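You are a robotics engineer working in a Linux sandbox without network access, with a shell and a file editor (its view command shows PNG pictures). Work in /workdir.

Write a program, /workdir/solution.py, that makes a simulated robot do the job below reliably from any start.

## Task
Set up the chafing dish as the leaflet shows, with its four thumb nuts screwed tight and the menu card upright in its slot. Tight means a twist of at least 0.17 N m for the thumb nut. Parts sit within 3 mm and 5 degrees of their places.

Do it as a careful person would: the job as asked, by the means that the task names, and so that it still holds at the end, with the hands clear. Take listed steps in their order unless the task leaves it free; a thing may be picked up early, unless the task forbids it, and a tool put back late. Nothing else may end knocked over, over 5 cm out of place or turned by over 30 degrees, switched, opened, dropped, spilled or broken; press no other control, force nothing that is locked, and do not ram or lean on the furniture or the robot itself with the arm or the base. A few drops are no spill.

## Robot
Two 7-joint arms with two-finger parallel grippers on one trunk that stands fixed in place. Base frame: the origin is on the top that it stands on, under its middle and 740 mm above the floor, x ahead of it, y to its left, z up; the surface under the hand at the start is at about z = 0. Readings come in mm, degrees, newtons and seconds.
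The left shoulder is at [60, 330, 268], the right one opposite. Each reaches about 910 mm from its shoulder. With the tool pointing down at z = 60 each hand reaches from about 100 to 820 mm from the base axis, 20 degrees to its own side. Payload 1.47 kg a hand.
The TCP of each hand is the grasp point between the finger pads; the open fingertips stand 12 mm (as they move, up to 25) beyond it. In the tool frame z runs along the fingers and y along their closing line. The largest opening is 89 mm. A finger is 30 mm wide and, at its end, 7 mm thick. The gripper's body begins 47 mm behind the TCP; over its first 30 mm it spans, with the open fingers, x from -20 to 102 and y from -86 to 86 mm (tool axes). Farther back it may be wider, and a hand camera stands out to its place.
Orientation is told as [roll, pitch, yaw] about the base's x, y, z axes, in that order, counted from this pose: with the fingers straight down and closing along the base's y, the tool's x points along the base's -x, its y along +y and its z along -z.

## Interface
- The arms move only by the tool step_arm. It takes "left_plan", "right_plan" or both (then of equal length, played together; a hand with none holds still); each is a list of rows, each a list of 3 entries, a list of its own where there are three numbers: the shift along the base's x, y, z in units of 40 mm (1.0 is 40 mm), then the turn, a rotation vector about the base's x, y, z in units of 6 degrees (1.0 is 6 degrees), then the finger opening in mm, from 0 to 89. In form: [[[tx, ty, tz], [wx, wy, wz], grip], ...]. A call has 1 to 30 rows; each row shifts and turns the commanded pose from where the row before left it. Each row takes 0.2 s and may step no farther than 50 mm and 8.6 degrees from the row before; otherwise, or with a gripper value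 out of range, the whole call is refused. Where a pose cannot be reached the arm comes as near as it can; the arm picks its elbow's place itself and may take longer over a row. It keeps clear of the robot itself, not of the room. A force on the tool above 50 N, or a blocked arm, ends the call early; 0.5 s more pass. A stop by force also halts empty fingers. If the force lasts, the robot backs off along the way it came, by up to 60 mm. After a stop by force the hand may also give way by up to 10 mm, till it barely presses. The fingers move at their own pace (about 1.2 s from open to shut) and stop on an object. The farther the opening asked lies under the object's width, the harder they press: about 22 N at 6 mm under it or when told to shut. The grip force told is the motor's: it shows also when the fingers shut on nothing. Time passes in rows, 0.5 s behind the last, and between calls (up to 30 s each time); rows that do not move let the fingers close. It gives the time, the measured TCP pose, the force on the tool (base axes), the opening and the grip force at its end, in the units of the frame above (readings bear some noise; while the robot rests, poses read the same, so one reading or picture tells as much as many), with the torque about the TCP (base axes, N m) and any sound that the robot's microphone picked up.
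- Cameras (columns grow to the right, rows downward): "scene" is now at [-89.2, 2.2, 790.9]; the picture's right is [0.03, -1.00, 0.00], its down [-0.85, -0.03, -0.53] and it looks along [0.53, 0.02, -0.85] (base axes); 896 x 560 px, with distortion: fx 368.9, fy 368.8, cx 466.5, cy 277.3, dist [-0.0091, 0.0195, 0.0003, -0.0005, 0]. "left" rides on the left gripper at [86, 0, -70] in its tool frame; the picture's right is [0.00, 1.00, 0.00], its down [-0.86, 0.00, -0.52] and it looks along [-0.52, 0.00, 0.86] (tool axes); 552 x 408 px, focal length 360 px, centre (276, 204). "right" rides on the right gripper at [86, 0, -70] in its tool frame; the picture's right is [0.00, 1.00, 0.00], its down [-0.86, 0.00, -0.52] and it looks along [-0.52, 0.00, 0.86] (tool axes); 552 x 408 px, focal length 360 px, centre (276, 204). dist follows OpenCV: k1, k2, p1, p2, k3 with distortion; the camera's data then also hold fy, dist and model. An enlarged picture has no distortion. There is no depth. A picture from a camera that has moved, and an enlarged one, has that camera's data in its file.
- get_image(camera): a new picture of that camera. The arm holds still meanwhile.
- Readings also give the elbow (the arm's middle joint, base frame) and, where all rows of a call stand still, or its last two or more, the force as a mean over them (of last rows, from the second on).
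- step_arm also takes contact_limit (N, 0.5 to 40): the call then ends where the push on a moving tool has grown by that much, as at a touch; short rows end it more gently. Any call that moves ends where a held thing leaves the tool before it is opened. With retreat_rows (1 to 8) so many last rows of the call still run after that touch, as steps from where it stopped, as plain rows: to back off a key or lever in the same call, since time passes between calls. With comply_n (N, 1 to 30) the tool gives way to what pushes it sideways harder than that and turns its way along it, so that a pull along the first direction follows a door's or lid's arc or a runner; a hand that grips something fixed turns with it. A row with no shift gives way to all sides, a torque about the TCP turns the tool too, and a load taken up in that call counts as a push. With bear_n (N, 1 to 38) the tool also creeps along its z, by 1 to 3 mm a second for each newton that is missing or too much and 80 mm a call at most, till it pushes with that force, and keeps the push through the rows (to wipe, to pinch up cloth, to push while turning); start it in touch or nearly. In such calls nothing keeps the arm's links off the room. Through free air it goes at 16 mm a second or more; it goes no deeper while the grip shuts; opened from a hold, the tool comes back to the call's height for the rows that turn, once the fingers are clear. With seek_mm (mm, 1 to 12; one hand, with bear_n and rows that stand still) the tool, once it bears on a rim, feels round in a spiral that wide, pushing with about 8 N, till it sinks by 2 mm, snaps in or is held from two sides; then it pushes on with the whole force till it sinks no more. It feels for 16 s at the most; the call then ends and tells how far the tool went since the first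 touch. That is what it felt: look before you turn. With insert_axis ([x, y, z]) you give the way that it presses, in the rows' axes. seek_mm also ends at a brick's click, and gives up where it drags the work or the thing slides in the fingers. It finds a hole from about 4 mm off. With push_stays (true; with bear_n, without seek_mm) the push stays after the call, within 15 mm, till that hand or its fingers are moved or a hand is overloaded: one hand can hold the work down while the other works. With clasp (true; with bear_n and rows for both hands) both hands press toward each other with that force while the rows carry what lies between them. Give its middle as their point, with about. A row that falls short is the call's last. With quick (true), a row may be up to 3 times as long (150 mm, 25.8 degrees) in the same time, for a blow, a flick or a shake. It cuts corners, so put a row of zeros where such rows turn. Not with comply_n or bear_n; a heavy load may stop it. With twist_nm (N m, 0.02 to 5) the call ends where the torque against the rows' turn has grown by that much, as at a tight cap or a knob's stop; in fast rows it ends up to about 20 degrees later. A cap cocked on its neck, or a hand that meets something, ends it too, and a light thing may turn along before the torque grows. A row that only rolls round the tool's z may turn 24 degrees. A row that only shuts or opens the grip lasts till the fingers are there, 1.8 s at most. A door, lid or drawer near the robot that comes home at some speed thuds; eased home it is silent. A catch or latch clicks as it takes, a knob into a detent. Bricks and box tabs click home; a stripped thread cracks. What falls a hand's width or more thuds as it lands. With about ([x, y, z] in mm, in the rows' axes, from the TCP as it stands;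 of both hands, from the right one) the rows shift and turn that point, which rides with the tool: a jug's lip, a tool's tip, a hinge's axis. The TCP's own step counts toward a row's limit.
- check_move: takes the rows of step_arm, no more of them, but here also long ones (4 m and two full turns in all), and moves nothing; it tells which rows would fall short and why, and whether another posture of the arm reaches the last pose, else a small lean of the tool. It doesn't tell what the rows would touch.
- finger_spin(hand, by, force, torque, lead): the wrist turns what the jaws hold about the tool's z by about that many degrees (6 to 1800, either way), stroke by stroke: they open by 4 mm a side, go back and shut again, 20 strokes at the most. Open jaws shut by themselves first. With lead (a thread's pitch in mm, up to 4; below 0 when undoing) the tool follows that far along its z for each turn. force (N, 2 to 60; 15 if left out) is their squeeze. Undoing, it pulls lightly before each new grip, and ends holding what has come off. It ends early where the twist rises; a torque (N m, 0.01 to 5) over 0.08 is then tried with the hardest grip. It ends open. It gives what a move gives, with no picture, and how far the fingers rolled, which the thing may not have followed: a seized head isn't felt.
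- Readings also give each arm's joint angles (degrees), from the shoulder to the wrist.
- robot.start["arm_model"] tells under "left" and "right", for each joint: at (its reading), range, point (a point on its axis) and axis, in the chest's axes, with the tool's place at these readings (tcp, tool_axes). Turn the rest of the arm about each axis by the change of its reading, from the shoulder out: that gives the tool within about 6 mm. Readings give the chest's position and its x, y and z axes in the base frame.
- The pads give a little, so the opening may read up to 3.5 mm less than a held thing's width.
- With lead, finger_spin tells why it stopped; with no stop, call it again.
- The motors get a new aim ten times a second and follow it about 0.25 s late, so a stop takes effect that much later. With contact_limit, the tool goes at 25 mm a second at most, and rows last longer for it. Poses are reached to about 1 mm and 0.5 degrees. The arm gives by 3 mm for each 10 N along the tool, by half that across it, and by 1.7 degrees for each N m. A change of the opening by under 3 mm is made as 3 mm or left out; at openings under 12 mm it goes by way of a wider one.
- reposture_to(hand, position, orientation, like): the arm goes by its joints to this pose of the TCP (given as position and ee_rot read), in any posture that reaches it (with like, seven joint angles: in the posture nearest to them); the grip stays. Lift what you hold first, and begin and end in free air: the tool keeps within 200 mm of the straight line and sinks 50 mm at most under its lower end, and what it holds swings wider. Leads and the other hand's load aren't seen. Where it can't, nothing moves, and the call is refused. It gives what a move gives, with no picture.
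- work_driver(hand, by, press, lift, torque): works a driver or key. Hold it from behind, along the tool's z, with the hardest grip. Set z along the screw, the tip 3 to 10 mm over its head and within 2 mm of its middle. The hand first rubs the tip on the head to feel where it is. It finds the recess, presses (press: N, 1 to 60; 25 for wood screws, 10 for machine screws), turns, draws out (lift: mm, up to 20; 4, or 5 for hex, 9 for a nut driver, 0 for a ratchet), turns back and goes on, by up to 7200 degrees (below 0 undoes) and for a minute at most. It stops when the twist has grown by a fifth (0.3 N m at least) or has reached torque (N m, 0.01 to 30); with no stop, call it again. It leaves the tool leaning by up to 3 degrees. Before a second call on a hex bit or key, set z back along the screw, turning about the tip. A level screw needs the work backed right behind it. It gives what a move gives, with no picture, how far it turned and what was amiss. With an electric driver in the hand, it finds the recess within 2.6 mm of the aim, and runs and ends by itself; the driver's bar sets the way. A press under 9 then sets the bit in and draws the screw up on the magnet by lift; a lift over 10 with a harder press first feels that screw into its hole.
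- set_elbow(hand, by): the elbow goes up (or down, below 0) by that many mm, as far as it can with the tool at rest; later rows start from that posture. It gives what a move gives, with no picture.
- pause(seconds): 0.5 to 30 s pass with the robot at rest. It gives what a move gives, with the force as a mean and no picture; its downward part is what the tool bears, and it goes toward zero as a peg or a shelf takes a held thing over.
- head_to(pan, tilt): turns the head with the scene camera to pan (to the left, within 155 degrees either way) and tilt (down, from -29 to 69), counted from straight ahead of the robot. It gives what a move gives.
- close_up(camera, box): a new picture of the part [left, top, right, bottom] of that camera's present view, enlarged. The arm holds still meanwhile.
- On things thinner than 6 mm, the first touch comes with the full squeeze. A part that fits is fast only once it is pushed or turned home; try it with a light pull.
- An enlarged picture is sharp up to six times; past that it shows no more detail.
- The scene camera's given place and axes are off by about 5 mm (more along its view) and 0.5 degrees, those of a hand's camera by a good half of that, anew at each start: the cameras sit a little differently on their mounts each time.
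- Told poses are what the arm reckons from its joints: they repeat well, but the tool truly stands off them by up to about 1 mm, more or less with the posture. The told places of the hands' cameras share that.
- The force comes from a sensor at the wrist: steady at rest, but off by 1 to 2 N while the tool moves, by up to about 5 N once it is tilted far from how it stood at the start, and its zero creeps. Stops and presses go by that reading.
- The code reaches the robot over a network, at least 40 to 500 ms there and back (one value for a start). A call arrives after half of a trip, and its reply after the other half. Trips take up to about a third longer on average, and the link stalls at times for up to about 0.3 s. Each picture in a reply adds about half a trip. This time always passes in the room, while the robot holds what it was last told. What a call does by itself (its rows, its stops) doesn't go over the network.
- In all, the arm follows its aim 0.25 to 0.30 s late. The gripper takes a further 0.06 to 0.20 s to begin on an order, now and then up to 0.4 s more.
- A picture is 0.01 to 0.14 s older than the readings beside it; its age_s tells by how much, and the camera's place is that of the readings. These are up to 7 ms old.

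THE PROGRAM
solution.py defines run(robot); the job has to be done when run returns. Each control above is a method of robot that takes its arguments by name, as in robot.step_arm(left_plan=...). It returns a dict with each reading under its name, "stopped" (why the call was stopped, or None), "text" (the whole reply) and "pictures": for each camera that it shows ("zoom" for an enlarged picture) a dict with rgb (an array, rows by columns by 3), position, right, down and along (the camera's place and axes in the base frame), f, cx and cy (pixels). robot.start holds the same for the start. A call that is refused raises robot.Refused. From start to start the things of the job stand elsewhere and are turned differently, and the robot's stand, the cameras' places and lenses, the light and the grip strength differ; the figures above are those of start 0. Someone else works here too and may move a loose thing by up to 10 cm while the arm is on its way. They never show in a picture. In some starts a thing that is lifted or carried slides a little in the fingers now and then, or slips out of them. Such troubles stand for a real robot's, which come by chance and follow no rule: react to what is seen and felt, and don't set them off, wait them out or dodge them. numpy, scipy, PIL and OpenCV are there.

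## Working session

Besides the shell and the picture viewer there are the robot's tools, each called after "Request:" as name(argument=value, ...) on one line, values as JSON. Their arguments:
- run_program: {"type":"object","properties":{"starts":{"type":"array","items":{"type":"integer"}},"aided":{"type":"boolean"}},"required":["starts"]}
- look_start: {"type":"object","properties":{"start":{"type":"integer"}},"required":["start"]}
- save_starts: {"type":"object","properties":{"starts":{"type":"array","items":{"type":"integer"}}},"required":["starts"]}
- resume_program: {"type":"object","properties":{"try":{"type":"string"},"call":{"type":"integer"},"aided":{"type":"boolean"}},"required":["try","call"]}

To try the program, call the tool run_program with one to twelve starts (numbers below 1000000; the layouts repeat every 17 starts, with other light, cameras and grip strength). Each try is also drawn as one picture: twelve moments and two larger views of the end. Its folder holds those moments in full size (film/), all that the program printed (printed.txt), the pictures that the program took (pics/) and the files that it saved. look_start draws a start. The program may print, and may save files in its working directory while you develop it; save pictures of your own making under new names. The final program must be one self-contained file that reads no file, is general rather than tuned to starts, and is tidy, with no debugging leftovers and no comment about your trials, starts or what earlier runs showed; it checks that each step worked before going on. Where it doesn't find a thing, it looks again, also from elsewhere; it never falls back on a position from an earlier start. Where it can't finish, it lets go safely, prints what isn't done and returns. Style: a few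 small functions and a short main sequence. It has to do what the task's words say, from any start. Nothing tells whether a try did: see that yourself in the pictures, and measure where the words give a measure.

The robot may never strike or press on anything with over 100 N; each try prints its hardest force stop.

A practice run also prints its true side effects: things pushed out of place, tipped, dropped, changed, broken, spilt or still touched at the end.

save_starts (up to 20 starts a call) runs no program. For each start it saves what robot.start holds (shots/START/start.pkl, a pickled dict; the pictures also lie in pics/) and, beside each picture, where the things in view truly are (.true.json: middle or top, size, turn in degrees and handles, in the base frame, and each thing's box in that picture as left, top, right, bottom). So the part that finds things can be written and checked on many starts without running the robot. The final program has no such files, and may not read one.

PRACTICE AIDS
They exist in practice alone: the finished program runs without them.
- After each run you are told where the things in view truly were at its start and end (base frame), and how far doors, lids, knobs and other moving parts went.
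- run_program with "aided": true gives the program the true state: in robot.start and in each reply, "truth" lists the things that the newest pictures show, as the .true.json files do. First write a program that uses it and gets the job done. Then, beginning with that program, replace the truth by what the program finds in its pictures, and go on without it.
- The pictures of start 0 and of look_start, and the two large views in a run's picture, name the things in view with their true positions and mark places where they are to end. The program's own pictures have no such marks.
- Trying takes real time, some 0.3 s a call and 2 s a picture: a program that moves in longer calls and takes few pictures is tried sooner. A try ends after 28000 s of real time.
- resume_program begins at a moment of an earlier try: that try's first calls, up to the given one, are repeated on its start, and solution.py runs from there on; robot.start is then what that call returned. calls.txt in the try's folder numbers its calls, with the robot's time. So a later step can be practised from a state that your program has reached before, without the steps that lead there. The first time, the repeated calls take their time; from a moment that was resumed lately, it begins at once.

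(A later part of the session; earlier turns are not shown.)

```bash
cd /workdir && cat src/a_geometry* src/b_parts*
```

```text
"""Sets up the chafing dish in the leaflet's order.

Parts are found by fitting their edges in the pictures, carried along paths that are checked against
a model of the table, set down by touch and then looked at again. Units: mm, degrees, newtons.
"""
from contextlib import suppress
from dataclasses import dataclass, field
from itertools import product
from operator import attrgetter, itemgetter

import cv2
import numpy as np
from scipy.ndimage import gaussian_filter1d
from scipy.spatial.transform import Rotation


class Trouble(Exception):
    """A step didn't work out."""


# ---------------------------------------------------------------- poses

EYE = np.eye(4)
DOWN = np.diag([-1.0, 1, -1, 1])
CORNERS = list(product((-1, 1), (-1, 1)))
inv, norm = np.linalg.inv, np.linalg.norm


def pose(x=0, y=0, z=0, yaw=0, pitch=0, roll=0):
    T = np.eye(4)
    T[:3, :3] = Rotation.from_euler("xyz", [roll, pitch, yaw], degrees=True).as_matrix()
    T[:3, 3] = x, y, z
    return T


def from_axes(x, y, z, origin):
    T = np.eye(4)
    T[:3] = np.transpose([x, y, z, origin])
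    return T


def from_twist(twist):
    return from_axes(*cv2.Rodrigues(np.radians(twist[3:]))[0].T, twist[:3])


def apply(T, points):
    return np.asarray(points) @ T[:3, :3].T + T[:3, 3]


def shifted(T, x=0, y=0, z=0):
    T = T.copy()
    T[:3, 3] += x, y, z
    return T


def turn_between(A, B):
    """The rotation vector, in base axes, that turns pose A into pose B."""
    return np.degrees(cv2.Rodrigues(B[:3, :3] @ A[:3, :3].T)[0].ravel())


def distance(A, B):
    return norm(A[:3, 3] - B[:3, 3])


def heading(vector):
    return np.degrees(np.arctan2(vector[1], vector[0]))


def lean(T):
    return np.degrees(np.arccos(np.clip(T[2, 2], -1, 1)))


# ---------------------------------------------------------------- the kit

GREY, YELLOW = 0, 1


def edge_rows(points, tangents, sign, channel):
    """Edge samples; sign tells whether the inside is higher (1) or lower (-1) in the channel, or either (0)."""
    tangents = tangents / norm(tangents, axis=1)[:, None]
    return np.c_[points, tangents, np.full(len(points), sign), np.full(len(points), channel)]


def outline(corners, count, sign, channel=GREY):
    """Samples spread evenly round a polygon that runs anticlockwise as the camera sees it."""
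    sides = np.roll(corners, -1, 0) - corners
    lengths = norm(sides, axis=1)
    along = (np.arange(count) + 0.5) / count * lengths.sum()
    i = np.searchsorted(lengths.cumsum(), along)
    part = 1 - (lengths.cumsum()[i] - along) / lengths[i]
    return edge_rows(corners[i] + part[:, None] * sides[i], sides[i], sign, channel)


def oblong(width, depth, z, x=0, y=0):
    return np.array([[x + a * width / 2, y + b * depth / 2, z] for a, b in ((-1, -1), (1, -1), (1, 1), (-1, 1))])


def slim_outline(width, depth, z, sign, channel=GREY, y=0):
    """Samples round a slim oblong, with enough of them on its ends."""
    return outline(oblong(2 * depth, depth, z, y=y), 24, sign, channel) * np.r_[width / depth / 2, np.ones(7)]


def circle(radius, z, x=0, y=0):
    a = np.radians(np.arange(0, 360, 10))
    return np.c_[x + radius * np.cos(a), y + radius * np.sin(a), np.full(len(a), z)]


def rounded(width, depth, z, radius):
    ring = circle(radius, z)
    return ring + np.sign(ring.round(6)) * [width / 2 - radius, depth / 2 - radius, 0]


def block(width, depth, foot, top, x=0, y=0, frame=EYE):
    return frame @ pose(x, y, (foot + top) / 2), np.array([width, depth, top - foot]) / 2


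def disc(radius, foot, top, x=0):
    return [block(1.9 * radius, 1.1 * radius, foot, top, frame=pose(x, yaw=yaw)) for yaw in (0, 60, 120)]


def walls(width, depth, thick, foot, top, x=0, y=0):
    return ([block(thick, depth, foot, top, x + s * (width - thick) / 2, y) for s in (-1, 1)]
            + [block(width, thick, foot, top, x, y + s * (depth - thick) / 2) for s in (-1, 1)])


@dataclass(eq=False)
class Hold:
    """A way to take a part: the tool's pose in the part's frame, and the width between the pads."""
    grasp: np.ndarray
    width: float
    cost: float


@dataclass(eq=False)
class Kind:
    name: str
    size: float
    period: int                                     # it looks the same after this turn; 0 if round
    edges: list
    solids: list
    hulls: list = field(default_factory=list)       # convex bodies seen by their silhouettes
    holds: list = field(default_factory=list)
    drags: list = field(default_factory=list)       # holds for sliding it along
    topples: int = 40                               # the most that it may lean after a fall
    tint: float = -1                                # the least yellowness of its middle

    @property
    def box(self):
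        """The middle and the half sizes of a box round it."""
        corners = Part(self, EYE).corners
        return (corners.min(0) + corners.max(0)) / 2, np.ptp(corners, axis=0) / 2

    @property
    def span(self):
        return 2 * norm(self.box[1])


@dataclass(eq=False)
class Part:
    kind: Kind
    pose: np.ndarray
    base: "Part" = None                             # the part that it sits in or on
    lost: bool = False
    nudges: int = 0

    @property
    def root(self):
        return self.base.root if self.base else self

    @property
    def solids(self):
        return [(self.pose @ frame, half) for frame, half in self.kind.solids]

    @property
    def corners(self):
        return np.vstack([apply(frame, list(product(*zip(-half, half)))) for frame, half in self.solids])

    @property
    def middle(self):
        return apply(self.pose, self.kind.box[0])

    def moved(self, move):
        return Part(self.kind, move @ self.pose)


def turns_of(kind):
    """The turns about its upright axis after which a part looks the same."""
    return range(0, 360, kind.period or 15)


def nearest_like(kind, T, near):
    """Of the poses in which a part looks as it does at T, the one that is turned least from `near`."""
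    return min((T @ pose(yaw=yaw) for yaw in turns_of(kind)), key=lambda like: norm(turn_between(like, near)))


def fingertip(gap):
    """How far the fingertips stand beyond the TCP at this opening."""
    return np.sqrt(55 ** 2 - (gap / 2 - 9) ** 2) - 30


def pad_reach(tilt):
    """How far a tilted pad reaches under its middle."""
    return 15 * (abs(np.cos(np.radians(tilt))) + abs(np.sin(np.radians(tilt))))


def hold_at(pads, width, cost):
    return Hold(pads @ DOWN @ pose(z=15 - fingertip(width)), width, cost)


def from_above(x, y, low, yaw, width, cost=0):
    """Holds at several tilts, in which the fingers reach down to the level `low`."""
    return [hold_at(pose(x, y, low + pad_reach(tilt), yaw, tilt), width, cost + 0.8 * abs(tilt))
            for tilt in range(-48, 49, 12)]


def all_round(low, width, step=15, cost=0):
    return [hold for yaw in range(0, 360, step) for hold in from_above(0, 0, low, yaw, width, cost)]


def both_ways(x, y, low, yaw, width, cost=0):
    return [hold for s in (-1, 1) for flip in (0, 180) for hold in from_above(s * x, s * y, low, yaw + flip, width, cost)]


def slanted(levels, tilt, width):
    """Holds that keep the fingers off the table when the part lies on its +x side."""
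    return [hold_at(pose(min(0, width / 2 - 1 - pad_reach(tilt)), 0, z, 0, tilt + more) @ pose(yaw=flip), width,
                    45 + 4 * i + abs(more) / 2)
            for i, z in enumerate(levels) for more in (0, -8, 8) for flip in (0, 180)]


SOCKETS = [(137 * a, 60 * b) for a, b in CORNERS]
BOARD = pose(roll=60) @ pose(y=151.5)
FLANGE = outline(oblong(236, 166, 46), 140, 1)

TRAY = Kind(
    "burner tray", 310, 360,
    edges=[outline(oblong(310, 202, 12, y=-11), 144, 1), slim_outline(80, 12.8, 24, 1, YELLOW, -102)]
    + [outline(oblong(16.6, 16.6, 34, x, y), 8, -1) for x, y in SOCKETS]
    + [outline(circle(30.5, 24, x), 12, -1) for x in (-55, 55)],
    solids=[block(310, 202, 0, 12, y=-11)] + walls(80, 12.8, 4, 12, 24, y=-102)
    + [wall for x, y in SOCKETS for wall in walls(24.6, 24.6, 4, 12, 34, x, y)],
    drags=both_ways(0, 0, 14, 90, 56))
CAN = Kind(
    "fuel can", 58, 0,
    edges=[outline(circle(27.75, 39.8), 36, 0), outline(circle(29.4, 4.5), 32, -1, YELLOW),
           outline(circle(29.4, 35), 32, 1, YELLOW)],
    solids=disc(29, 0, 40),
    holds=all_round(17, 58) + slanted([4], -135, 58) + slanted([21], -90, 58), topples=180)
LEG = Kind(
    "leg", 60, 90,
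    edges=[outline(oblong(15.7, 15.7, 100), 20, 0)],
    hulls=[(np.r_[oblong(15.8, 15.8, 0), oblong(15.8, 15.8, 100)], 40, 0, GREY),
           (np.r_[circle(3.1, 104), circle(3.1, 120.2), circle(2.1, 121.2)], 12, 0, GREY)],
    solids=[block(16, 16, 0, 100), block(6, 6, 100, 121)],
    holds=all_round(64, 16, 90) + all_round(79, 16, 90, 6) + slanted([80, 95, 62], -45, 16)
    + slanted([50, 25, 75], -90, 16), topples=120)
FRAME = Kind(
    "pan frame", 306, 180,
    edges=[outline(oblong(306, 178, 12), 160, 1), outline(oblong(223, 153, 12), 120, -1)]
    + [outline(circle(3.9, 12, x, y), 8, -1) for x, y in SOCKETS],
    solids=[block(41.5, 178, 0, 12, x=s * 132.25) for s in (-1, 1)]
    + [block(223, 12.5, 0, 12, y=s * 82.75) for s in (-1, 1)],
    holds=[hold for (low, cost), off in product(((-8, 0), (0.7, 15)), (0, -12, 12))
           for hold in both_ways(132.25, off, low, 90, 41.5, cost + 2 * abs(off))
           + both_ways(off, 82.75, low, 0, 12.5, cost + 2 * abs(off) + 50)],
    drags=[hold for off in (0, -30, 30, -60, 60) for hold in both_ways(132.25, off, 3, 90, 41.5, abs(off) / 6)])
NUT = Kind(
    "thumb nut", 25, 0,
    edges=[],
    hulls=[(np.r_[circle(12.3, 0), circle(12.3, 13), circle(10, 16.8), circle(3, 20)], 32, 1, YELLOW)],
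    solids=disc(12.5, 0, 19),
    holds=all_round(2.5, 24.5) + slanted([18], -45, 24.5) + slanted([-2.5], -135, 24.5)
    + slanted([7], -90, 24.5), topples=180, tint=0.33)
PAN = Kind(
    "water pan", 236, 180,
    edges=[FLANGE[abs(FLANGE[:, 1]) > 26], outline(rounded(215.4, 145.4, 46, 5), 100, -1)],
    solids=walls(220, 150, 3, 0, 43) + walls(236, 166, 11, 43, 46) + [block(220, 150, 0, 3)]
    + [block(4, 50, 46, 70, x=s * 116) for s in (-1, 1)],
    holds=both_ways(116, 0, 48, 90, 4),
    drags=both_ways(116, 0, 48, 90, 4) + both_ways(0, 77.5, 34, 0, 11, 10))
DISH = Kind(
    "food dish", 138, 180,
    edges=[outline(rounded(95, 131, 63.5, 7), 56, -1)],
    hulls=[(np.r_[rounded(99, 135, 4, 9), rounded(101.5, 137.5, 63.5, 10)], 72, 1, GREY)],
    solids=walls(102, 138, 3.5, 0, 64) + [block(102, 138, 0, 3)],
    holds=both_ways(49, 0, 46, 90, 4) + both_ways(0, 67, 46, 0, 4, 30)
    + [hold for a, b in CORNERS for hold in from_above(49 * a, 43 * b, 46, 90 * b, 4, 8)],
    drags=both_ways(0, 67, 50, 0, 4))
LID = Kind(
    "dish lid", 138, 180,
    edges=[outline(oblong(100, 138, 10.5), 72, 1)],
    hulls=[(np.r_[circle(12, 20), circle(12, 30)], 20, -1, GREY)],
    solids=[block(100, 138, 8, 11), block(90, 126, 0, 8)] + disc(12, 11, 31),
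    holds=all_round(14, 24), drags=all_round(14, 24))
CARD = Kind(
    "menu card", 70, 180,
    edges=[slim_outline(69, 4, 55, 1)],
    hulls=[(np.r_[oblong(70, 4, 0), oblong(70, 4, 55)], 48, 1, GREY)],
    solids=[block(70, 4, 0, 55)],
    holds=all_round(43, 4, 180) + all_round(46, 4, 180, 10) + all_round(49, 4, 180, 30))
RACK = Kind(
    "rack", 320, 360,
    edges=[outline(oblong(320, 36, 5, x=-10), 64, 1, YELLOW)],
    hulls=[(np.r_[oblong(190, 36, 0, x=-75), oblong(190, 36, 25, x=-75)], 40, 1, YELLOW)],
    solids=[block(320, 36, 0, 5, x=-10), block(190, 36, 5, 25, x=-75), block(86, 18, 5, 17, x=95)])
EASEL = Kind(
    "leaflet", 426, 360,
    edges=[outline(apply(BOARD, oblong(426, 303, 0)), 72, 1), outline(oblong(426, 193, 3, y=96.5), 48, 1)],
    solids=[block(426, 303, -3, 0, frame=BOARD), block(426, 193, 0, 3, y=96.5)])

IN_RACK = [Part(CARD, pose(95, 0, 5))] + [Part(LEG, pose(-50 * i, 0, 5)) for i in range(4)]
KIT = {TRAY: 1, EASEL: 1, RACK: 1, FRAME: 1, PAN: 1, DISH: 2, LID: 2, CAN: 2, NUT: 4}
```

```bash
cd /workdir && cat src/c_vision* src/d_reach*
```

```text
# ---------------------------------------------------------------- seeing

ON_TABLE = np.array([30, 30, 0.01, 0.01, 0.01, 15])
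NEAR = np.array([3, 3, 0.01, 0.01, 0.01, 1])
STILL = NEAR / 3
ROUGH = np.array([30, 30, 4, 0.5, 0.5, 15])
ANY_WAY = np.array([15, 15, 15, 10, 10, 10])
FIXED = np.full(6, 1e-4)
QUALITY = attrgetter("quality")


def blocked(points, eye, solids):
    """Which points are hidden from the eye by these boxes."""
    if not solids:
        return np.zeros(len(points), bool)
    frames, half = np.array([s[0] for s in solids]), np.array([s[1] for s in solids])[..., None] - 0.6
    back = frames[:, :3, :3].transpose(0, 2, 1)
    start, ray = back @ (points.T - frames[:, :3, 3:]), back @ (eye - points).T + 1e-9
    a, b = (-half - start) / ray, (half - start) / ray
    enter, leave = np.minimum(a, b).max(1), np.maximum(a, b).min(1)
    return ((enter < leave) & (enter > 0) & (enter < 1)).any(0)


class Picture:
    """An undistorted picture, as a grey and a yellowness channel, with its camera."""

    def __init__(self, data, mount=EYE, fingers=()):
        self.told = from_axes(data["right"], data["down"], data["along"], data["position"])
        self.pose = self.told @ mount
        self.f, self.centre = data["f"], np.array([data["cx"], data["cy"]])
        self.fingers = list(fingers)
        rgb = data["rgb"].astype("f")
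        smooth = cv2.GaussianBlur(rgb, (0, 0), 1)
        warm, blue = smooth[..., :2].mean(2), smooth[..., 2]
        self.channels = np.array([rgb.mean(2), (warm - blue) / (warm + blue + 12)])
        self.size = np.array(rgb.shape[1::-1])

    def project(self, points):
        local = (points - self.pose[:3, 3]) @ self.pose[:3, :3]
        return local[..., :2] / np.maximum(local[..., 2:], 1) * self.f + self.centre

    def scale(self, points):
        """Pixels to the mm at these points."""
        return self.f / np.maximum((points - self.pose[:3, 3]) @ self.pose[:3, 2], 1)

    def sightline(self, pixel, levels):
        """The points at these levels that show at the pixel."""
        ray = self.pose[:3, :3] @ np.r_[(pixel - self.centre) / self.f, 1]
        return self.pose[:3, 3] + np.outer((levels - self.pose[2, 3]) / ray[2], ray)

    def inside(self, pixels, rim=4):
        return ((pixels > rim) & (pixels < self.size - rim)).all(-1)

    def tint(self, part):
        """The yellowness of the picture where the part's middle is."""
        pixels = self.project((part.corners + 2 * part.corners.mean(0)) / 3).astype(int).clip(0, self.size - 1)
        return np.median(self.channels[YELLOW, pixels[:, 1], pixels[:, 0]])

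    def edges(self, parts, solids=()):
        """The parts' unhidden edge samples: points, pixels, inward normals in the picture, signs, channels."""
        eye, samples = self.pose[:3, 3], []
        for part in parts:
            T, rows = part.pose, np.vstack(part.kind.edges or [np.zeros((0, 8))])
            rows = [rows[~blocked(apply(T, rows[:, :3]), eye, part.solids)]]
            for corners, count, sign, channel in part.kind.hulls:
                order = cv2.convexHull(self.project(apply(T, corners)).astype("f"), clockwise=True, returnPoints=False)
                rows.append(outline(corners[order.ravel()], count, sign, channel))
            rows = np.vstack(rows)
            rows[:, :3], rows[:, 3:6] = apply(T, rows[:, :3]), rows[:, 3:6] @ T[:3, :3].T
            rows[:, 6] *= np.where((T[2, 3] > 6) & (rows[:, 7] == GREY), 0.25, 1)
            others = [solid for other in parts if other is not part for solid in other.solids]
            samples.append(rows[~blocked(rows[:, :3], eye, self.fingers + list(solids) + others)])
        rows = np.vstack(samples)
        pixels = self.project(rows[:, :3])
        along = self.project(rows[:, :3] + rows[:, 3:6]) - pixels
        normals = along[:, ::-1] * [1, -1] / (norm(along, axis=1)[:, None] + 1e-9)
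        return rows[:, :3], pixels, normals, rows[:, 6], rows[:, 7].astype(int)

    def match(self, parts, reach, solids):
        """For each edge sample in view: how far (mm) along its normal the picture shows an edge, if at all."""
        sample = self.edges(parts, solids)
        points, pixels, normals, signs, channels = [a[self.inside(sample[1])] for a in sample]
        if not len(points):
            return points, normals, np.zeros(0), np.zeros(0, bool)
        scale = self.scale(points)
        span = np.clip(reach * scale, 2, 45)[:, None]
        steps = np.arange(-int(span.max() + 3), int(span.max() + 3) + 0.1, 0.5)
        sideways = normals[:, ::-1] * [-1, 1]
        profile = np.zeros((len(points), len(steps)))
        for aside, channel in product((-3, -1.5, 0, 1.5, 3), set(channels)):
            grid = (pixels + aside * sideways - 0.5)[:, None] + steps[:, None] * normals[:, None]
            values = cv2.remap(self.channels[channel], grid.astype("f"), None, cv2.INTER_LINEAR,
                               borderMode=cv2.BORDER_REPLICATE)
            profile += values * (channels == channel)[:, None] / 5
        slope = 2 * gaussian_filter1d(profile, 1.6, axis=1, order=1)
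        slope = slope * signs[:, None] + abs(slope) * (1 - abs(signs[:, None]))
        strength = slope / np.where(channels[:, None] == GREY, 0.03 * (profile + 25), 0.008)
        peak = (slope >= np.roll(slope, 1, 1)) & (slope >= np.roll(slope, -1, 1)) & (abs(steps) <= span)
        merit = peak * (strength > 1) * np.sqrt(np.maximum(slope, 0)) * np.exp(-(steps / span) ** 2)
        i, k = np.arange(len(points)), merit.argmax(1).clip(1, len(steps) - 2)
        before, at, after = slope[i, k - 1], slope[i, k], slope[i, k + 1]
        offset = steps[k] + 0.25 * (before - after) / np.minimum(before - 2 * at + after, -1e-9)
        return points, normals, offset / scale, merit[i, k] > 0

    def direction_maps(self, slack):
        """Edge strength within `slack` pixels, for each channel: 16 directions, then 16 of either sign."""
        maps = []
        for image, floor in ((np.log(self.channels[GREY] + 15), 0.035), (self.channels[YELLOW], 0.02)):
            gy, gx = np.gradient(cv2.GaussianBlur(image, (0, 0), max(0.8, slack / 3)))
            size = np.hypot(gx, gy) + 1e-9
            weight = size ** 2 / (size ** 2 + (floor / max(1, slack / 3)) ** 2)
            kernel = np.ones((2 * round(slack) + 1,) * 2, "u1")
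            signed = []
            for a in np.arange(16) * np.pi / 8:
                facing = ((gx * float(np.cos(a)) + gy * float(np.sin(a))) / size - 0.7).clip(0) / 0.3
                near = cv2.dilate((255 * facing * weight).astype("u1"), kernel)
                signed.append(cv2.blur(near, kernel.shape))
            maps += signed + [np.maximum(signed[k], signed[k - 8]) for k in range(16)]
        maps = np.array(maps)
        maps[:, [0, -1]] = maps[:, :, [0, -1]] = 60
        return maps


@dataclass
class Fit:
    move: np.ndarray
    quality: float                                  # the share of the edge samples in view that the pictures show
    count: int
    mount: np.ndarray


def fit(parts, pictures, spread=ON_TABLE, axes=None, solids=(), reach=6, mount_spread=FIXED):
    """The move, of about `spread` along and about `axes`, that lays the parts' edges on the pictures' edges."""
    axes = pose(*parts[0].pose[:3, 3]) if axes is None else axes
    move, mount = EYE, inv(pictures[0].told) @ pictures[0].pose
    prior, x = 1.0 / np.r_[spread, mount_spread] ** 2, np.zeros(12)
    if not parts[0].kind.period and lean(parts[0].pose) < 45:
        prior[5] = 1e6
    for span in np.geomspace(reach, 1, 7):
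        rows, misses, hits, ways = [], [], [], []
        for picture in pictures:
            points, normals, offset, found = picture.match([p.moved(move) for p in parts], span, solids)
            hits.append(found & (abs(offset) < np.maximum(0.7, 1.1 / picture.scale(points))))
            seen = apply(inv(picture.pose), points)
            pull = np.c_[normals, -(normals * seen[:, :2]).sum(1) / seen[:, 2]]
            push = pull @ picture.pose[:3, :3].T @ axes[:3, :3]
            arm = apply(inv(axes), points) - x[:3]
            ways.append(push[:, :2] / (norm(push[:, :2], axis=1)[:, None] + 1e-9))
            rows.append(np.c_[push, np.radians(np.cross(arm, push)), -pull, -np.radians(np.cross(seen, pull))][found])
            misses.append(offset[found])
        J, miss, step = np.vstack(rows), np.concatenate(misses), np.zeros(12)
        for softness in (1, 0.5, 0.3, 0.3):
            weight = 2 / (1 + ((miss - J @ step) / (softness * span)) ** 2) ** 2
            step = np.linalg.solve(J.T * weight @ J + np.diag(prior), J.T @ (weight * miss) - prior * x)
        x += step
        move = axes @ from_twist(x[:6]) @ inv(axes)
        if mount_spread is not FIXED:
            for picture in pictures:
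                picture.pose = picture.told @ mount @ from_twist(x[6:])
    hits, ways = np.concatenate(hits), np.vstack(ways)
    worst = np.linalg.eigvals(np.linalg.solve(ways.T @ ways + 3 * np.eye(2), ways.T * hits @ ways + 1.2 * np.eye(2))).real
    return Fit(move, min(hits.sum() / (len(hits) + 3), 1.6 * worst.min()), len(hits), mount @ from_twist(x[6:]))


def best_fit(best, parts, starts, enough, *arguments):
    """The best of a first fit and those begun at these moves, which are tried until one is good enough."""
    for start in starts:
        if best.quality < enough:
            found = fit([part.moved(start) for part in parts], *arguments)
            found.move = found.move @ start
            best = max(best, found, key=QUALITY)
    return best


def likeness(picture, maps, parts, shifts):
    """How well the picture's edges suit the parts, for each of the shifts."""
    points, _, normals, signs, channels = [a[::1 + len(a) // 80] for a in picture.edges(parts)]
    way = np.round(np.arctan2(normals[:, 1], normals[:, 0]) * 8 / np.pi + 8 * (signs < 0)).astype(int) % 16
    seen, moves = apply(inv(picture.pose), points).astype("f"), (shifts @ picture.pose[:3, :3]).astype("f")
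    x, y, z = seen.T[:, None] + moves.T[..., None]
    u, v = [(a / z.clip(1) * picture.f + int(centre)).clip(0, int(size) - 1).astype(int)
            for a, centre, size in zip((x, y), picture.centre, picture.size)]
    return maps[32 * channels + 16 * (abs(signs) < 1) + way, v, u].sum(1) / (len(points) + 3)


def search(parts, picture, area, count=4):
    """The likeliest places for a group of parts, given at the origin, within area = (x0, x1, y0, y1)."""
    kind = parts[0].kind
    step = np.clip(kind.size / 25, 2, 10)
    middle = np.array([np.mean(area[:2]), np.mean(area[2:]), 0])
    maps = picture.direction_maps(np.clip(0.6 * step * picture.scale(middle), 1, 9))
    period = kind.period if lean(parts[0].pose) < 1 else 360
    tile = np.arange(-15, 16) * step
    shifts = np.array(list(product(tile, tile, [0])))
    found, best = [], []
    for x, y in product(*[np.arange(low + tile[-1], high + tile[-1], 31 * step) for low, high in (area[:2], area[2:])]):
        if picture.inside(picture.project(apply(pose(x, y), tile[-1] * oblong(2, 2, 0))), -60).any():
            for yaw in np.arange(0, period or 1, np.degrees(2 * step / kind.size)):
                score = likeness(picture, maps, [part.moved(pose(x, y, 0, yaw)) for part in parts], shifts)
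                found += [(score[i], x + shifts[i, 0], y + shifts[i, 1], yaw) for i in np.argsort(score)[:-40:-1]]
    for _, x, y, yaw in sorted(found, reverse=True)[:3000]:
        if len(best) < count and all(np.hypot(x - a, y - b) > step + 10 or 4 < abs(yaw - c) < period - 4
                                     for a, b, c in best):
            best.append((x, y, yaw))
    return [pose(x, y, 0, yaw) for x, y, yaw in best]


def attitudes(kind):
    """Turns that cover the ways in which a fallen part may lie."""
    step = np.clip(1500 / kind.span, 8, 20)
    for tilt in np.linspace(0, kind.topples, round(kind.topples / step) + 1):
        spins = kind.period if kind.topples < 90 or not tilt else 0
        for towards in np.linspace(0, 360, int(360 * np.sin(np.radians(tilt)) / step) + 1, endpoint=False):
            for spin in np.arange(0, spins or 1, step):
                yield pose(yaw=towards, pitch=tilt) @ pose(yaw=spin)


def search_anyhow(kind, pictures, point, count=16):
    """The likeliest poses of a part that lies anyhow on the first picture's line of sight to the point."""
    first, step, centred = pictures[0], max(2.2, kind.span / 30), pose(*-kind.box[0])
    along = first.sightline(first.project(point), np.arange(5, 190, 0.8 * step)) - point
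    across = step * np.array(list(product(range(-10, 11), repeat=2))) @ first.pose[:3, :2].T
    maps = [picture.direction_maps(np.clip(0.8 * step * picture.scale(point), 1, 12)) for picture in pictures]
    found, best = [], []
    for turn in attitudes(kind):
        part = Part(kind, pose(*point) @ turn @ centred)
        shifts = (across[np.argsort(likeness(first, maps[0], [part], across))[-10:], None] + along).reshape(-1, 3)
        score = sum(likeness(picture, one, [part], shifts) for picture, one in zip(pictures, maps))
        score *= part.corners[:, 2].min() + shifts[:, 2] > -1.5 * step
        found.append((score.max(), shifted(part.pose, *shifts[score.argmax()])))
    for _, T in sorted(found, key=lambda pair: -pair[0])[:20 * count]:
        corners = Part(kind, T).corners
        if len(best) < count and all(abs(corners - Part(kind, other).corners).max() > 2.5 * step for other in best):
            best.append(T)
    return best


def differences(before, after):
    """Where two pictures from the same place differ."""
    grey = np.log((after.channels[GREY] + 20) / (before.channels[GREY] + 20))
    change = abs(grey - np.median(grey)) + 2 * abs(after.channels[YELLOW] - before.channels[YELLOW])
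    return cv2.GaussianBlur(change, (0, 0), 1.5) > 0.2


# ---------------------------------------------------------------- the arms' shape and reach

SIDES = {"left": -1, "right": 1}
CAMERA = from_axes([0, 1, 0], [-0.8563, 0, -0.5165], [-0.5165, 0, 0.8563], [86, 0, -70])
LINKS = np.array([[0, 0, 0], [0, 0, 293], [52.5, 0, 0], [-77.5, 0, 342.5], [0, 0, 0], [-76, 0, 97], [0, 0, 150]])
LIMITS = np.array([[-150, -100, -150, 38, -150, 8, -166], [150, 110, 150, 170, 150, 170, 166]])
TOOL = 7
ARM_BALLS = np.array(                               # link, place in the link's frame, radius
    [[1, 0, y, z, radius] for y, radius in ((0, 60), (38, 64), (72, 68)) for z in (0, 35, 70, 100)]
    + [[1, 0, 0, z, 55] for z in range(140, 300, 40)]
    + [[3, 0, y, 0, 62] for y in (-40, 40)]
    + [[3, -77.5, 0, z, 58] for z in range(20, 340, 50)]
    + [[5, 0, y, 0, 55] for y in (-35, 35)]
    + [[5, -76, 0, z, 55] for z in (0, 45, 90)])
FURNITURE = [block(3000, 3000, -50, 0), block(70, 60, 0, 900, x=-10), block(90, 50, 230, 310, x=15)]
FURNITURE += [block(120, 120, 0, 155, 60, 330 * side) for side in (-1, 1)]


def link_frames(side, joints):
    """The frame of each joint, then that of the tool."""
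    T, frames = shifted(EYE, 60, -330 * side, 268), []
    for i, angle in enumerate(np.radians(joints)):
        c, s, turn = np.cos(angle), np.sin(angle), np.eye(4)
        turn[:3, :3] = [[c, 0, s], [0, 1, 0], [-s, 0, c]] if i % 2 else [[c, -s * side, 0], [s * side, c, 0], [0, 0, 1]]
        frames.append(T @ turn)
        T = shifted(frames[-1], *frames[-1][:3, :3] @ LINKS[i])
    return np.array(frames + [T @ np.diag([-1.0, -1, 1, 1])])


def solve_joints(side, T, swivel, guess=None):
    """The joint angles for tool pose T with the third joint at `swivel`; None if out of reach."""
    wrist = apply(T, [0, 0, -247]) - [60, -330 * side, 268]
    if norm(wrist) > 725:
        return None
    roll = side * (180 - (heading(-T[:3, 0]) - heading(wrist)) % 360)
    joints = np.array([side * heading(wrist) - 0.8 * swivel, 10, swivel, 100, 0, 70, roll] if guess is None else guess)
    free = [0, 1, 3, 4, 5, 6]
    for _ in range(30):
        frames = link_frames(side, joints)
        miss = np.r_[T[:3, 3] - frames[TOOL, :3, 3], 200 * np.radians(turn_between(frames[TOOL], T))]
        if abs(miss).max() < 0.05:
            if guess is None:
                joints[6] = (joints[6] + 180) % 360 - 180
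            return joints if ((joints > LIMITS[0]) & (joints < LIMITS[1])).all() else None
        axes = np.array([frames[i, :3, 1] if i % 2 else side * frames[i, :3, 2] for i in free])
        J = np.vstack([np.cross(axes, frames[TOOL, :3, 3] - frames[free, :3, 3]).T, 200 * axes.T])
        step = np.degrees(np.linalg.solve(J.T @ J + 4 * np.eye(6), J.T @ miss))
        joints[free] += step * min(1, 25 / abs(step).max())
    return None


def raised(joints, angle):
    """The posture with the whole arm swung up about the shoulder."""
    return joints + angle * np.array([0, -1, 0, 0, 0, 1, 0])


def postures_along(path, strides):
    """Postures along a path, its first left out, no farther apart than these turns of the joints."""
    return [joints for a, b in zip(path, path[1:]) if abs(a - b).max() > 0.3
            for joints in np.linspace(a, b, int((abs(a - b) / strides).max()) + 2)[1:]]


def backed(T, height):
    """Tool pose T drawn back by `height`, as straight up as the fingers can go along what they straddle."""
    up = np.array([0, 0, 1.0]) - T[2, 1] * T[:3, 1]
    return shifted(T, *up * height / norm(up))


def finger_solids(T, gap):
    tip, half = fingertip(gap), gap / 2
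    return [block(width, thick, foot, top, y=s * (half + aside), frame=T) for s in (-1, 1)
            for width, thick, aside, foot, top in ((31, 8, 4, tip - 12, tip + 1), (33, 15, 7.5, -40, tip - 9),
                                                   (40, 50, 27, -60, tip - 36))]


def hand_balls(gap):
    tip, half = fingertip(gap), gap / 2
    finger = ([[x, half + 3.5, tip - z, 3.5] for x in (-11.5, -6, 0, 6, 11.5) for z in (3.5, 9)]
              + [[x, half + 6.5, tip - z, 6.5] for x in (-8.5, 0, 8.5) for z in (16, 24, 32)]
              + [[x, half + 18, tip - 44, 11] for x in (-6, 6)]
              + [[0, 37 + 0.74 * half, -43, 17], [0, 28, -72, 25], [0, 15, -105, 37], [0, 12, -145, 42]])
    balls = np.vstack([finger, np.multiply(finger, [1, -1, 1, 1]), [[84, 0, -78, 25], [50, 0, -100, 22]]])
    return np.c_[np.full(len(balls), TOOL), balls]


def points_in(solids):
    return np.vstack([apply(frame, list(product(*[np.linspace(-h, h, int(h // 14) + 2) for h in half])))
                      for frame, half in solids])


def load_balls(kind, carried):
    """Points all over a part that rides with the tool."""
    return np.array([[TOOL, *point, 0] for point in points_in(Part(kind, carried).solids)])


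def placed_balls(side, joints, balls):
    frames = link_frames(side, joints)
    frames[:TOOL, :, 1] *= side
    frames = frames[balls[:, 0].astype(int)]
    return np.einsum("nij,nj->ni", frames[:, :3, :3], balls[:, 1:4]) + frames[:, :3, 3], balls[:, 4]


class Room:
    """Boxes to keep clear of."""

    def __init__(self, solids):
        self.frames, self.half = np.array([s[0] for s in solids]), np.array([s[1] for s in solids])

    def clearance(self, centres, radii=0):
        local = (centres[None] - self.frames[:, None, :3, 3]) @ self.frames[:, :3, :3]
        outside = np.maximum(abs(local) - self.half[:, None], 0)
        return (np.sqrt(np.einsum("ijk,ijk->ij", outside, outside).min(0)) - radii).min()


def gap_between(these, those):
    return min(Room(those).clearance(points_in(these)), Room(these).clearance(points_in(those)))
```

```bash
cd /workdir && cat src/e_robot* src/f_finding*
```

```text
# ---------------------------------------------------------------- the robot

SWIVELS = (0, -20, 20, -40, 40, -60, 60)
STRIDE = np.array([60, 90, 70, 90, 50, 70, 110])     # the most that each joint turns in one move
PARKED = np.array([26, -16, -45, 105, -11, 85, 0.0])


@dataclass
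class Access:
    """A way to a tool pose: the posture in which the arm arrives over it."""
    cost: float
    joints: np.ndarray


class Arm:
    def __init__(self, cell, name):
        self.cell, self.name, self.side = cell, name, SIDES[name]
        self.mount, self.opening, self.width = EYE, 89, 0
        self.load, self.carried = None, EYE             # the part in the hand, and its pose in the tool's frame

    def read(self, what):
        return np.array(self.cell.state[f"{self.name}_{what}"], float)

    @property
    def tool(self):
        return pose(*self.read("position"), *self.read("ee_rot")[::-1]) @ DOWN

    @property
    def joints(self):
        return self.read("joint angles")

    @property
    def grips(self):
        return abs(self.read("finger_gap") - self.width) < 2.5

    @property
    def solids(self):
        balls = placed_balls(self.side, self.joints, np.vstack([ARM_BALLS, hand_balls(self.opening)[-8:]]))
        return [(shifted(EYE, *centre), np.full(3, 0.8 * radius)) for centre, radius in zip(*balls)]

    @property
    def fingers(self):
        return finger_solids(self.tool, self.read("finger_gap"))

    def room(self, but=()):
        others = [solid for arm in self.cell.arms if arm is not self for solid in arm.solids]
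        return Room(FURNITURE + others + self.cell.solids(but=(self.load, *but)))

    def order(self, control, **arguments):
        reply = self.cell.call(control, **{name: value for name, value in arguments.items() if value is not None})
        if self.load:
            self.load.pose = self.tool @ self.carried
            if not self.grips:
                raise Trouble(f"the {self.load.kind.name} has slipped")
        return reply

    def slide(self, T, gap=None, pace=20, pivot=None, **options):
        """Takes the tool to pose T, the TCP or `pivot` going straight; tells why it was stopped, if it was."""
        self.opening = self.opening if gap is None else float(np.clip(gap, 0, 89))
        shift, turn = T[:3, 3] - self.tool[:3, 3], turn_between(self.tool, T)
        count = int(np.clip(np.ceil(max(norm(shift) / pace, norm(turn) / 3)), 1, 30))
        if pivot is not None:
            shift, options["about"] = apply(T @ inv(self.tool), pivot) - pivot, (pivot - self.tool[:3, 3]).tolist()
        rows = [[(shift / 40 / count).tolist(), (turn / 6 / count).tolist(), self.opening]] * count
        return self.order("step_arm", **{f"{self.name}_plan": rows}, **options)["stopped"]

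    def stay(self, count=1, gap=None, **options):
        """Rows that stand still, to work the fingers or to press."""
        self.opening = self.opening if gap is None else float(np.clip(gap, 0, 89))
        return self.order("step_arm", **{f"{self.name}_plan": [[[0, 0, 0], [0, 0, 0], self.opening]] * count}, **options)

    def access(self, T, gap, rise, room):
        """The best posture for coming down to tool pose T from `rise` above it; None if there is none."""
        balls, ways = np.vstack([ARM_BALLS, hand_balls(gap)]), []
        hand = balls[len(ARM_BALLS):]
        if min(room.clearance(apply(backed(T, h), hand[:, 1:4]), hand[:, 4]) for h in (0, rise / 4, rise / 2)) < 0.3:
            return None
        for swivel in SWIVELS:
            low = solve_joints(self.side, T, swivel)
            high = None if low is None else solve_joints(self.side, backed(T, rise), swivel, low)
            if high is not None:
                free = min(room.clearance(*placed_balls(self.side, joints, ARM_BALLS)) for joints in (low, high))
                strain = max(0, 65 - min(low[3], high[3])) + max(0, abs(low[6]) - 120) / 3 + max(0, 30 - low[5])
                if free > -6:
                    ways.append(Access(abs(swivel) / 4 + strain / 2 + max(0, 40 - free) / 2 + 5 * max(0, 8 - free), high))
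                if free > 40:
                    break
        return min(ways, key=lambda way: way.cost, default=None)

    def route(self, goal):
        """Postures that lead from here to `goal`, with the hand and its load well clear of things; None if none do."""
        room, start = self.room(), self.joints
        hand = np.vstack([hand_balls(self.opening)] + ([load_balls(self.load.kind, self.carried)] if self.load else []))
        lifts = sorted(product((0, 3, 7, 12, 22, 40), repeat=2), key=sum)
        for margin, rolls_late, (first, last) in product((25, 12, 3, -8), (False, True), lifts):
            balls = np.vstack([ARM_BALLS + [0, 0, 0, 0, min(margin, 0)], hand + [0, 0, 0, 0, max(margin, 1)]])
            unrolled = np.r_[goal[:6], start[6]] if rolls_late else goal
            path = [start, raised(start, first), raised(unrolled, last), raised(goal, last), goal]
            steps = postures_along(path, [2.5] * 6 + [8])[:-1]
            if all(room.clearance(*placed_balls(self.side, joints, balls)) > 0 for joints in steps[::3] + steps):
                return postures_along(path, STRIDE)
        return None

    def travel(self, goal):
        route = self.route(goal)
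        if route is None:
            raise Trouble(f"the {self.name} arm has no free path")
        for joints in route:
            T = link_frames(self.side, joints)[TOOL]
            angles = Rotation.from_matrix((T @ DOWN)[:3, :3]).as_euler("xyz", degrees=True)
            stopped = self.order("reposture_to", hand=self.name, position=T[:3, 3].tolist(),
                                 orientation=angles.tolist(), like=joints.tolist())["stopped"]
            if stopped:
                raise Trouble(f"the {self.name} arm was stopped: {stopped}")

    @property
    def parked(self):
        return distance(self.tool, link_frames(self.side, PARKED)[TOOL]) < 10

    def park(self):
        if not self.parked:
            self.travel(PARKED)

    def look(self, points=None):
        """A picture from this hand, enlarged on the points if any are given."""
        box = zoom_box(self.tool @ CAMERA, 360, np.array([276, 204]), np.array([552, 408]), points)
        data = self.order("close_up", camera=self.name, box=box)["pictures"]["zoom"]
        return Picture(data, self.mount, self.fingers)

    def viewpoint(self, point, span, yaws=range(0, 360, 30)):
        """A posture that has the camera look down at the point from `span` away; None if there is none."""
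        room, ways = self.room(), []
        for slant, yaw in product((15, 30, 0, 45), yaws):
            eye = pose(*point, yaw, 31.1 - slant) @ DOWN @ CAMERA
            eye[:3, 3] = point - span * eye[:3, 2]
            way = self.access(eye @ inv(CAMERA), 89, 0, room)
            if way and room.clearance(*placed_balls(self.side, way.joints, hand_balls(89))) > 25:
                ways.append((way.cost + abs(slant - 15) / 2 + abs(way.joints - self.joints).max() / 20, way.joints))
        ways = sorted(ways, key=itemgetter(0))[:4]
        return next((joints for _, joints in ways if self.route(joints) is not None), None)


def zoom_box(eye, f, centre, size, points):
    """The part of a camera's view that holds the points."""
    if points is None:
        return [0, 0, *size.tolist()]
    local = apply(inv(eye), points)
    pixels = (local[:, :2] / np.maximum(local[:, 2:], 1) * f + centre).clip(0, size)
    half = size / 2 * np.clip(((np.ptp(pixels, axis=0) + 16) / size).max(), 0.25, 1)
    middle = ((pixels.min(0) + pixels.max(0)) / 2).clip(half, size - half)
    return [*(middle - half).tolist(), *(middle + half).tolist()]


class Cell:
    """The robot, and what it knows of the things on the table."""

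    def __init__(self, robot):
        self.robot, self.state, self.parts = robot, dict(robot.start), []
        self.arms = [Arm(self, name) for name in SIDES]
        self.mount, self.head = EYE, robot.start["pictures"]["scene"]
        self.before = None                              # the last picture of the table with nothing amiss
        self.spots = []                                 # the loose parts as they stood at first

    def call(self, control, **arguments):
        try:
            reply = getattr(self.robot, control)(**arguments)
        except self.robot.Refused as refusal:
            raise Trouble(f"{control} was refused: {refusal}") from None
        self.state.update(reply)
        return reply

    @property
    def tray(self):
        return self.of(TRAY)[0]

    def of(self, kind):
        return [part for part in self.parts if part.kind is kind]

    def group(self, part):
        """The parts that move as one with this part, the lowest first."""
        return [part.root] + [other for other in self.parts if other.base and other.root is part.root]

    def solids(self, but=()):
        return [solid for part in self.parts if part not in but for solid in part.solids]

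    def park(self, but=None):
        for arm in self.arms:
            if arm is not but:
                arm.park()

    def look(self, points):
        """A picture from the head, enlarged on the points."""
        head = self.head
        box = zoom_box(from_axes(head["right"], head["down"], head["along"], head["position"]), head["f"],
                       np.array([head["cx"], head["cy"]]), np.array(head["rgb"].shape[1::-1]), points)
        data = self.call("close_up", camera="scene", box=box)["pictures"]["zoom"]
        return Picture(data, self.mount, [solid for arm in self.arms for solid in arm.solids + arm.fingers])


# ---------------------------------------------------------------- finding things

WORK_AREA = (30, 1050, -600, 680)
SURE = {CAN: 0.5, NUT: 0.35, RACK: 0.4, LEG: 0.45, CARD: 0.45, EASEL: 0.55}


def missing(part):
    """Notes that the part has to be looked for, and gives the trouble to raise."""
    part.lost = True
    return Trouble(f"the {part.kind.name} is not where it should be")


def is_sure(kind, found, share=1.0):
    return found.quality > max(0.35, share * SURE.get(kind, 0.6)) and found.count >= 12


def around(point, reach):
    return point[0] - reach, point[0] + reach, point[1] - reach, point[1] + reach


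def within(area, point):
    return area[0] < point[0] < area[1] and area[2] < point[1] < area[3]


def area_corners(area, z=0):
    return np.array(list(product(area[:2], area[2:], [z])), float)


def covers(part, point):
    corners, local = apply(inv(part.pose), part.corners), apply(inv(part.pose), point)
    return ((corners.min(0) < local) & (local < corners.max(0)))[:2].all()


def levelled(T, z=0):
    return pose(*T[:2, 3], z, heading(T[:3, 0]))


def move_all(parts, move):
    for part in parts:
        part.pose = move @ part.pose


def detect(cell, group, picture, area, count=1, but=()):
    """Poses on the table, clear of known things, at which the picture shows such a group of parts; the surest first."""
    kind, solids, found = group[0].kind, cell.solids(but), []
    known = [part for part in cell.parts if part not in but]
    fits = [(fit([part.moved(T) for part in group], [picture], ROUGH, solids=solids, reach=10), T)
            for T in search(group, picture, area, 6 * count + 10)]
    for result, T in sorted(fits, key=lambda pair: -pair[0].quality):
        new = group[0].moved(levelled(result.move @ T))
        if is_sure(kind, result) and result.count > 0.1 * kind.size and picture.tint(new) > kind.tint and not any(
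                covers(part, new.pose[:3, 3]) or covers(new, part.pose[:3, 3]) for part in known + found):
            found.append(new)
    return [part.pose for part in found]


def refit(cell, parts, pictures, spread=ON_TABLE, axes=None, reach=6):
    """Fits the parts as one body, and takes their new poses if the pictures bear them out."""
    solids = cell.solids(but=parts)
    best = fit(parts, pictures, spread, axes, solids, 2.5)
    best = best_fit(best, parts, [EYE], 0.75, pictures, spread, axes, solids, reach)
    ring = [pose(*point) for point in circle(reach / 2.5, 0)[::6] if reach > 6]
    best = best_fit(best, parts, ring, 0.75, pictures, spread, axes, solids, 4)
    if not is_sure(parts[0].kind, best, 0.75):
        return None
    move_all(parts, best.move)
    return best


def lacking(cell, kinds=KIT):
    """Those of the kinds of which not all parts are known."""
    return [kind for kind in kinds if len(cell.of(kind)) < KIT.get(kind, 0)]


def survey(cell, picture, look, area):
    """Adds the parts of the kit that are not yet known; a nut only once a closer look bears it out."""
    for kind in lacking(cell):
        contents = IN_RACK * (kind is RACK)
        for T in detect(cell, [Part(kind, EYE)] + contents, picture, area, KIT[kind]):
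            new = Part(kind, T)
            if kind in lacking(cell) and (kind is not NUT or refit(cell, [new], [look(new.corners)], reach=4)):
                cell.parts += [new] + [Part(part.kind, T @ part.pose, new) for part in contents]


def overview(cell):
    cell.park()
    return cell.look(area_corners((120, 950, -520, 560)))


def complete(cell, kinds):
    """Sees that all parts of these kinds are known, looking from the head and then, if need be, from the hands."""
    if lacking(cell, kinds):
        survey(cell, overview(cell), cell.look, WORK_AREA)
    for arm in cell.arms:
        for y, x in product((100, 300, 500), (300, 500, 700)):
            point = np.array([x, -arm.side * y, 0])
            if lacking(cell, kinds) and (joints := arm.viewpoint(point, 450)) is not None:
                arm.travel(joints)
                survey(cell, arm.look(), arm.look, around(point, 200))
        arm.park()
    for kind in lacking(cell, kinds):
        raise Trouble(f"a {kind.name} can't be found")


def hand_views(cell, point, span):
    """Pictures of the point from up to three sides, by the cameras of the free hands."""
    pictures, sides = [], [0, 120, 240]
    free = [arm for arm in cell.arms if not arm.load]
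    for arm in sorted(free, key=lambda arm: norm(arm.tool[:2, 3] - point[:2])):
        for first in sides * (len(pictures) < 2):
            joints = arm.viewpoint(point, span, range(first, first + 90, 30))
            if joints is not None:
                arm.travel(joints)
                pictures.append(arm.look())
        arm.park()
    return pictures


def overlook(arm, part):
    """A picture of the whole part from above, or else from where the hand is."""
    joints = arm.viewpoint(part.middle, 190 + part.kind.size / 2)
    if joints is not None:
        arm.travel(joints)
    return arm.look()


def relocate(cell, root, pictures):
    """Looks for a part, and all that is on it, that may have been moved along the table; tells whether it was found."""
    group = cell.group(root)
    upright = [part.moved(inv(root.pose)) for part in group]
    looks = FRAME if any(part.kind is FRAME for part in group) else root.kind
    for picture in pictures:
        for T in detect(cell, upright, picture, around(root.pose[:3, 3], 130), but=group):
            move_all(group, nearest_like(looks, T, root.pose) @ inv(root.pose))
            root.lost = False
            return True
    return False


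def could_lie(cell, part, known):
    """Whether the part would rest on something at its pose, and not be inside one of the known things."""
    room = Room(FURNITURE[:1] + cell.solids(but=[known]))
    return (room.clearance(np.array([frame[:3, 3] for frame, _ in part.solids] + [part.middle])) > 0
            and room.clearance(points_in(part.solids)) < 8
            and all(norm(other.middle - part.middle) > 10 for other in cell.of(part.kind) if other is not known))


def make_out(cell, part, point):
    """How a part that the head sees near the point lies, and how surely; None if it is not there."""
    kind, solids, found = part.kind, cell.solids(but=[part]), []
    head = cell.look(point + oblong(1.6 * kind.span + 60, 1.6 * kind.span + 60, 0))
    pictures = hand_views(cell, point, 210 + 0.6 * kind.span)
    for T in search_anyhow(kind, [head] + pictures, point) if pictures else ():
        result = fit([Part(kind, T)], pictures, ANY_WAY, solids=solids, reach=4 + kind.span / 40)
        seen = Part(kind, result.move @ T)
        if is_sure(kind, result, 0.95) and could_lie(cell, seen, part) and pictures[0].tint(seen) > kind.tint:
            found.append((result.quality + 0.08 * (lean(seen.pose) < 6), seen.pose))
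    return max(found, key=itemgetter(0), default=None)


def changed_places(cell, part, picture):
    """The points, nearest to the part's last place first, at which the head sees something new of about its size."""
    patches = cv2.morphologyEx(differences(cell.before, picture).astype("u1"), cv2.MORPH_CLOSE, np.ones((13, 13)))
    points, eye = [], picture.pose[:3, 3]
    for left, top, width, height, area in cv2.connectedComponentsWithStats(patches)[2][1:]:
        line = picture.sightline(np.array([left + width / 2, top + height / 2]), np.arange(10, 180, 5))
        shown = ~blocked(line, eye, picture.fingers + cell.solids(but=[part]))
        large = area > 30 and np.hypot(width, height) > 0.25 * part.kind.span * picture.scale(line[0])
        if large and shown.any() and within(WORK_AREA, line[shown][0]):
            points.append(line[shown][0])
    return sorted(points, key=lambda point: norm(point[:2] - part.middle[:2]))


def at_rest(kind, T):
    """A seen pose made exact: level if it stands on the table, with its x down if it is slim and has toppled."""
    if lean(T) < 4 and abs(T[2, 3]) < 4:
        return levelled(T)
    if lean(T) > 30 and kind.topples > 90:
        return pose(*T[:3, 3], heading(T[:3, 2]), lean(T))
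    return T


def find(cell, part, picture):
    """Finds a part that has fallen or been moved, with the help of the head's picture; tells whether it was found."""
    found = []
    if part.kind.holds:
        flat = detect(cell, [Part(part.kind, EYE)], picture, WORK_AREA, but=[part]) if part.kind.size > 100 else []
        points = [Part(part.kind, T).middle for T in flat[:1]] + changed_places(cell, part, picture)[:4]
        for point in points + [part.middle] if part.lost and not part.base else [part.middle] + points:
            found += filter(None, [make_out(cell, part, point)])
            if any(quality > 0.6 for quality, _ in found):
                break
    if found:
        carried = [other for other in cell.parts if other is part or other.base is part]
        move_all(carried, at_rest(part.kind, max(found, key=itemgetter(0))[1]) @ inv(part.pose))
        part.base, part.lost = None, False
        return True
    point = np.r_[part.pose[:2, 3], 0]
    return not part.base and (relocate(cell, part, [cell.look(area_corners(around(point, 130 + part.kind.size / 3)))])
                              or relocate(cell, part, hand_views(cell, point, 380)))


def looks_moved(cell, part, picture, changed):
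    """Whether the picture has changed where the part was in plain view, and a closer look doesn't show it there."""
    pixels = picture.edges([part], cell.solids(but=[part]))[1]
    plain = len(pixels) > (0.7 * len(picture.edges([part])[1]) if part.base else 12)
    pixels = pixels[picture.inside(pixels)].astype(int)
    if not plain or len(pixels) < 12 or changed[pixels[:, 1], pixels[:, 0]].mean() < 0.25:
        return False
    if part.base:
        return not is_sure(part.kind, fit([part], [cell.look(part.corners)], NEAR, solids=cell.solids(but=[part])), 0.75)
    return not refit(cell, cell.group(part), [cell.look(part.corners)], reach=12)


def review(cell):
    """Sees from the head whether things still are where they were, and finds those that aren't."""
    picture, mishap = overview(cell), any(part.lost for part in cell.parts)
    changed = differences(cell.before, picture)
    for part in sorted(cell.parts, key=lambda part: (part.kind is not EASEL, not part.lost, bool(part.base), -part.kind.size)):
        if part.lost or (mishap or part.root is not cell.tray) and looks_moved(cell, part, picture, changed):
            if not find(cell, part, picture) and part.lost:
                if part.kind is not NUT:
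                    raise Trouble(f"the {part.kind.name} can't be found")
                cell.parts.remove(part)
    cell.before = picture


def calibrate(arm):
    """Finds how the hand's camera truly sits, from views of the tray from all sides; tells whether that went well."""
    cell, tray, pictures = arm.cell, arm.cell.tray, []
    cell.park(but=arm)
    for first, x, span in ((0, 0, 330), (90, 90, 200), (180, 0, 330), (270, -90, 200)):
        joints = arm.viewpoint(apply(tray.pose, [x, -11, 12]), span, range(first, first + 90, 30))
        if joints is not None:
            arm.travel(joints)
            pictures.append(arm.look())
            if not refit(cell, [tray], pictures[-1:], ROUGH, reach=15):
                return False
            tray.pose = levelled(tray.pose)
    found = fit([tray], pictures, [5, 5, 0.1, 0.02, 0.02, 2], None, cell.solids([tray]), 8, [3, 3, 3, 0.4, 0.4, 0.4])
    if found.quality > 0.65:
        arm.mount, tray.pose = found.mount, levelled(found.move @ tray.pose)
    return arm.mount is not EYE


def calibrate_head(cell):
    """Finds how the head's camera truly sits, from the tray as the hands have seen it; tells whether that went well."""
    picture, tray = overview(cell), cell.tray
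    for T in detect(cell, [Part(TRAY, EYE)], picture, around(tray.middle, 80), but=cell.parts)[:1]:
        seen, true = apply(inv(picture.pose), [T[:3, 3], tray.pose[:3, 3]])
        picture.pose = picture.pose @ from_twist(np.r_[0, 0, 0, np.degrees(np.cross(seen, true) / (seen @ true))])
        found = fit([tray], [picture], FIXED, reach=6, mount_spread=[5, 5, 7, 0.5, 0.5, 0.5])
        if found.quality > 0.6:
            cell.mount, cell.before = found.mount, picture
    return cell.mount is not EYE


def get_ready(cell):
    """Finds all the parts and calibrates the cameras on the tray."""
    for arm in cell.arms:
        arm.slide(shifted(arm.tool, z=430 - arm.tool[2, 3]), pace=35)
    cell.call("head_to", pan=0, tilt=52)
    cell.head = cell.call("get_image", camera="scene")["pictures"]["scene"]
    complete(cell, [TRAY])
    for _ in range(4):
        if all(arm.mount is not EYE or calibrate(arm) for arm in cell.arms) and calibrate_head(cell):
            break
        find(cell, cell.tray, overview(cell))
    else:
        raise Trouble("the cameras can't be calibrated on the burner tray")
    cell.parts = cell.of(TRAY) + cell.of(EASEL)
    for easel in cell.of(EASEL):
        relocate(cell, easel, [cell.before])
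    complete(cell, [kind for kind in KIT if kind not in (EASEL, NUT)])
    cell.spots = [part.moved(EYE) for part in cell.parts if part.kind.holds and not part.base]
```

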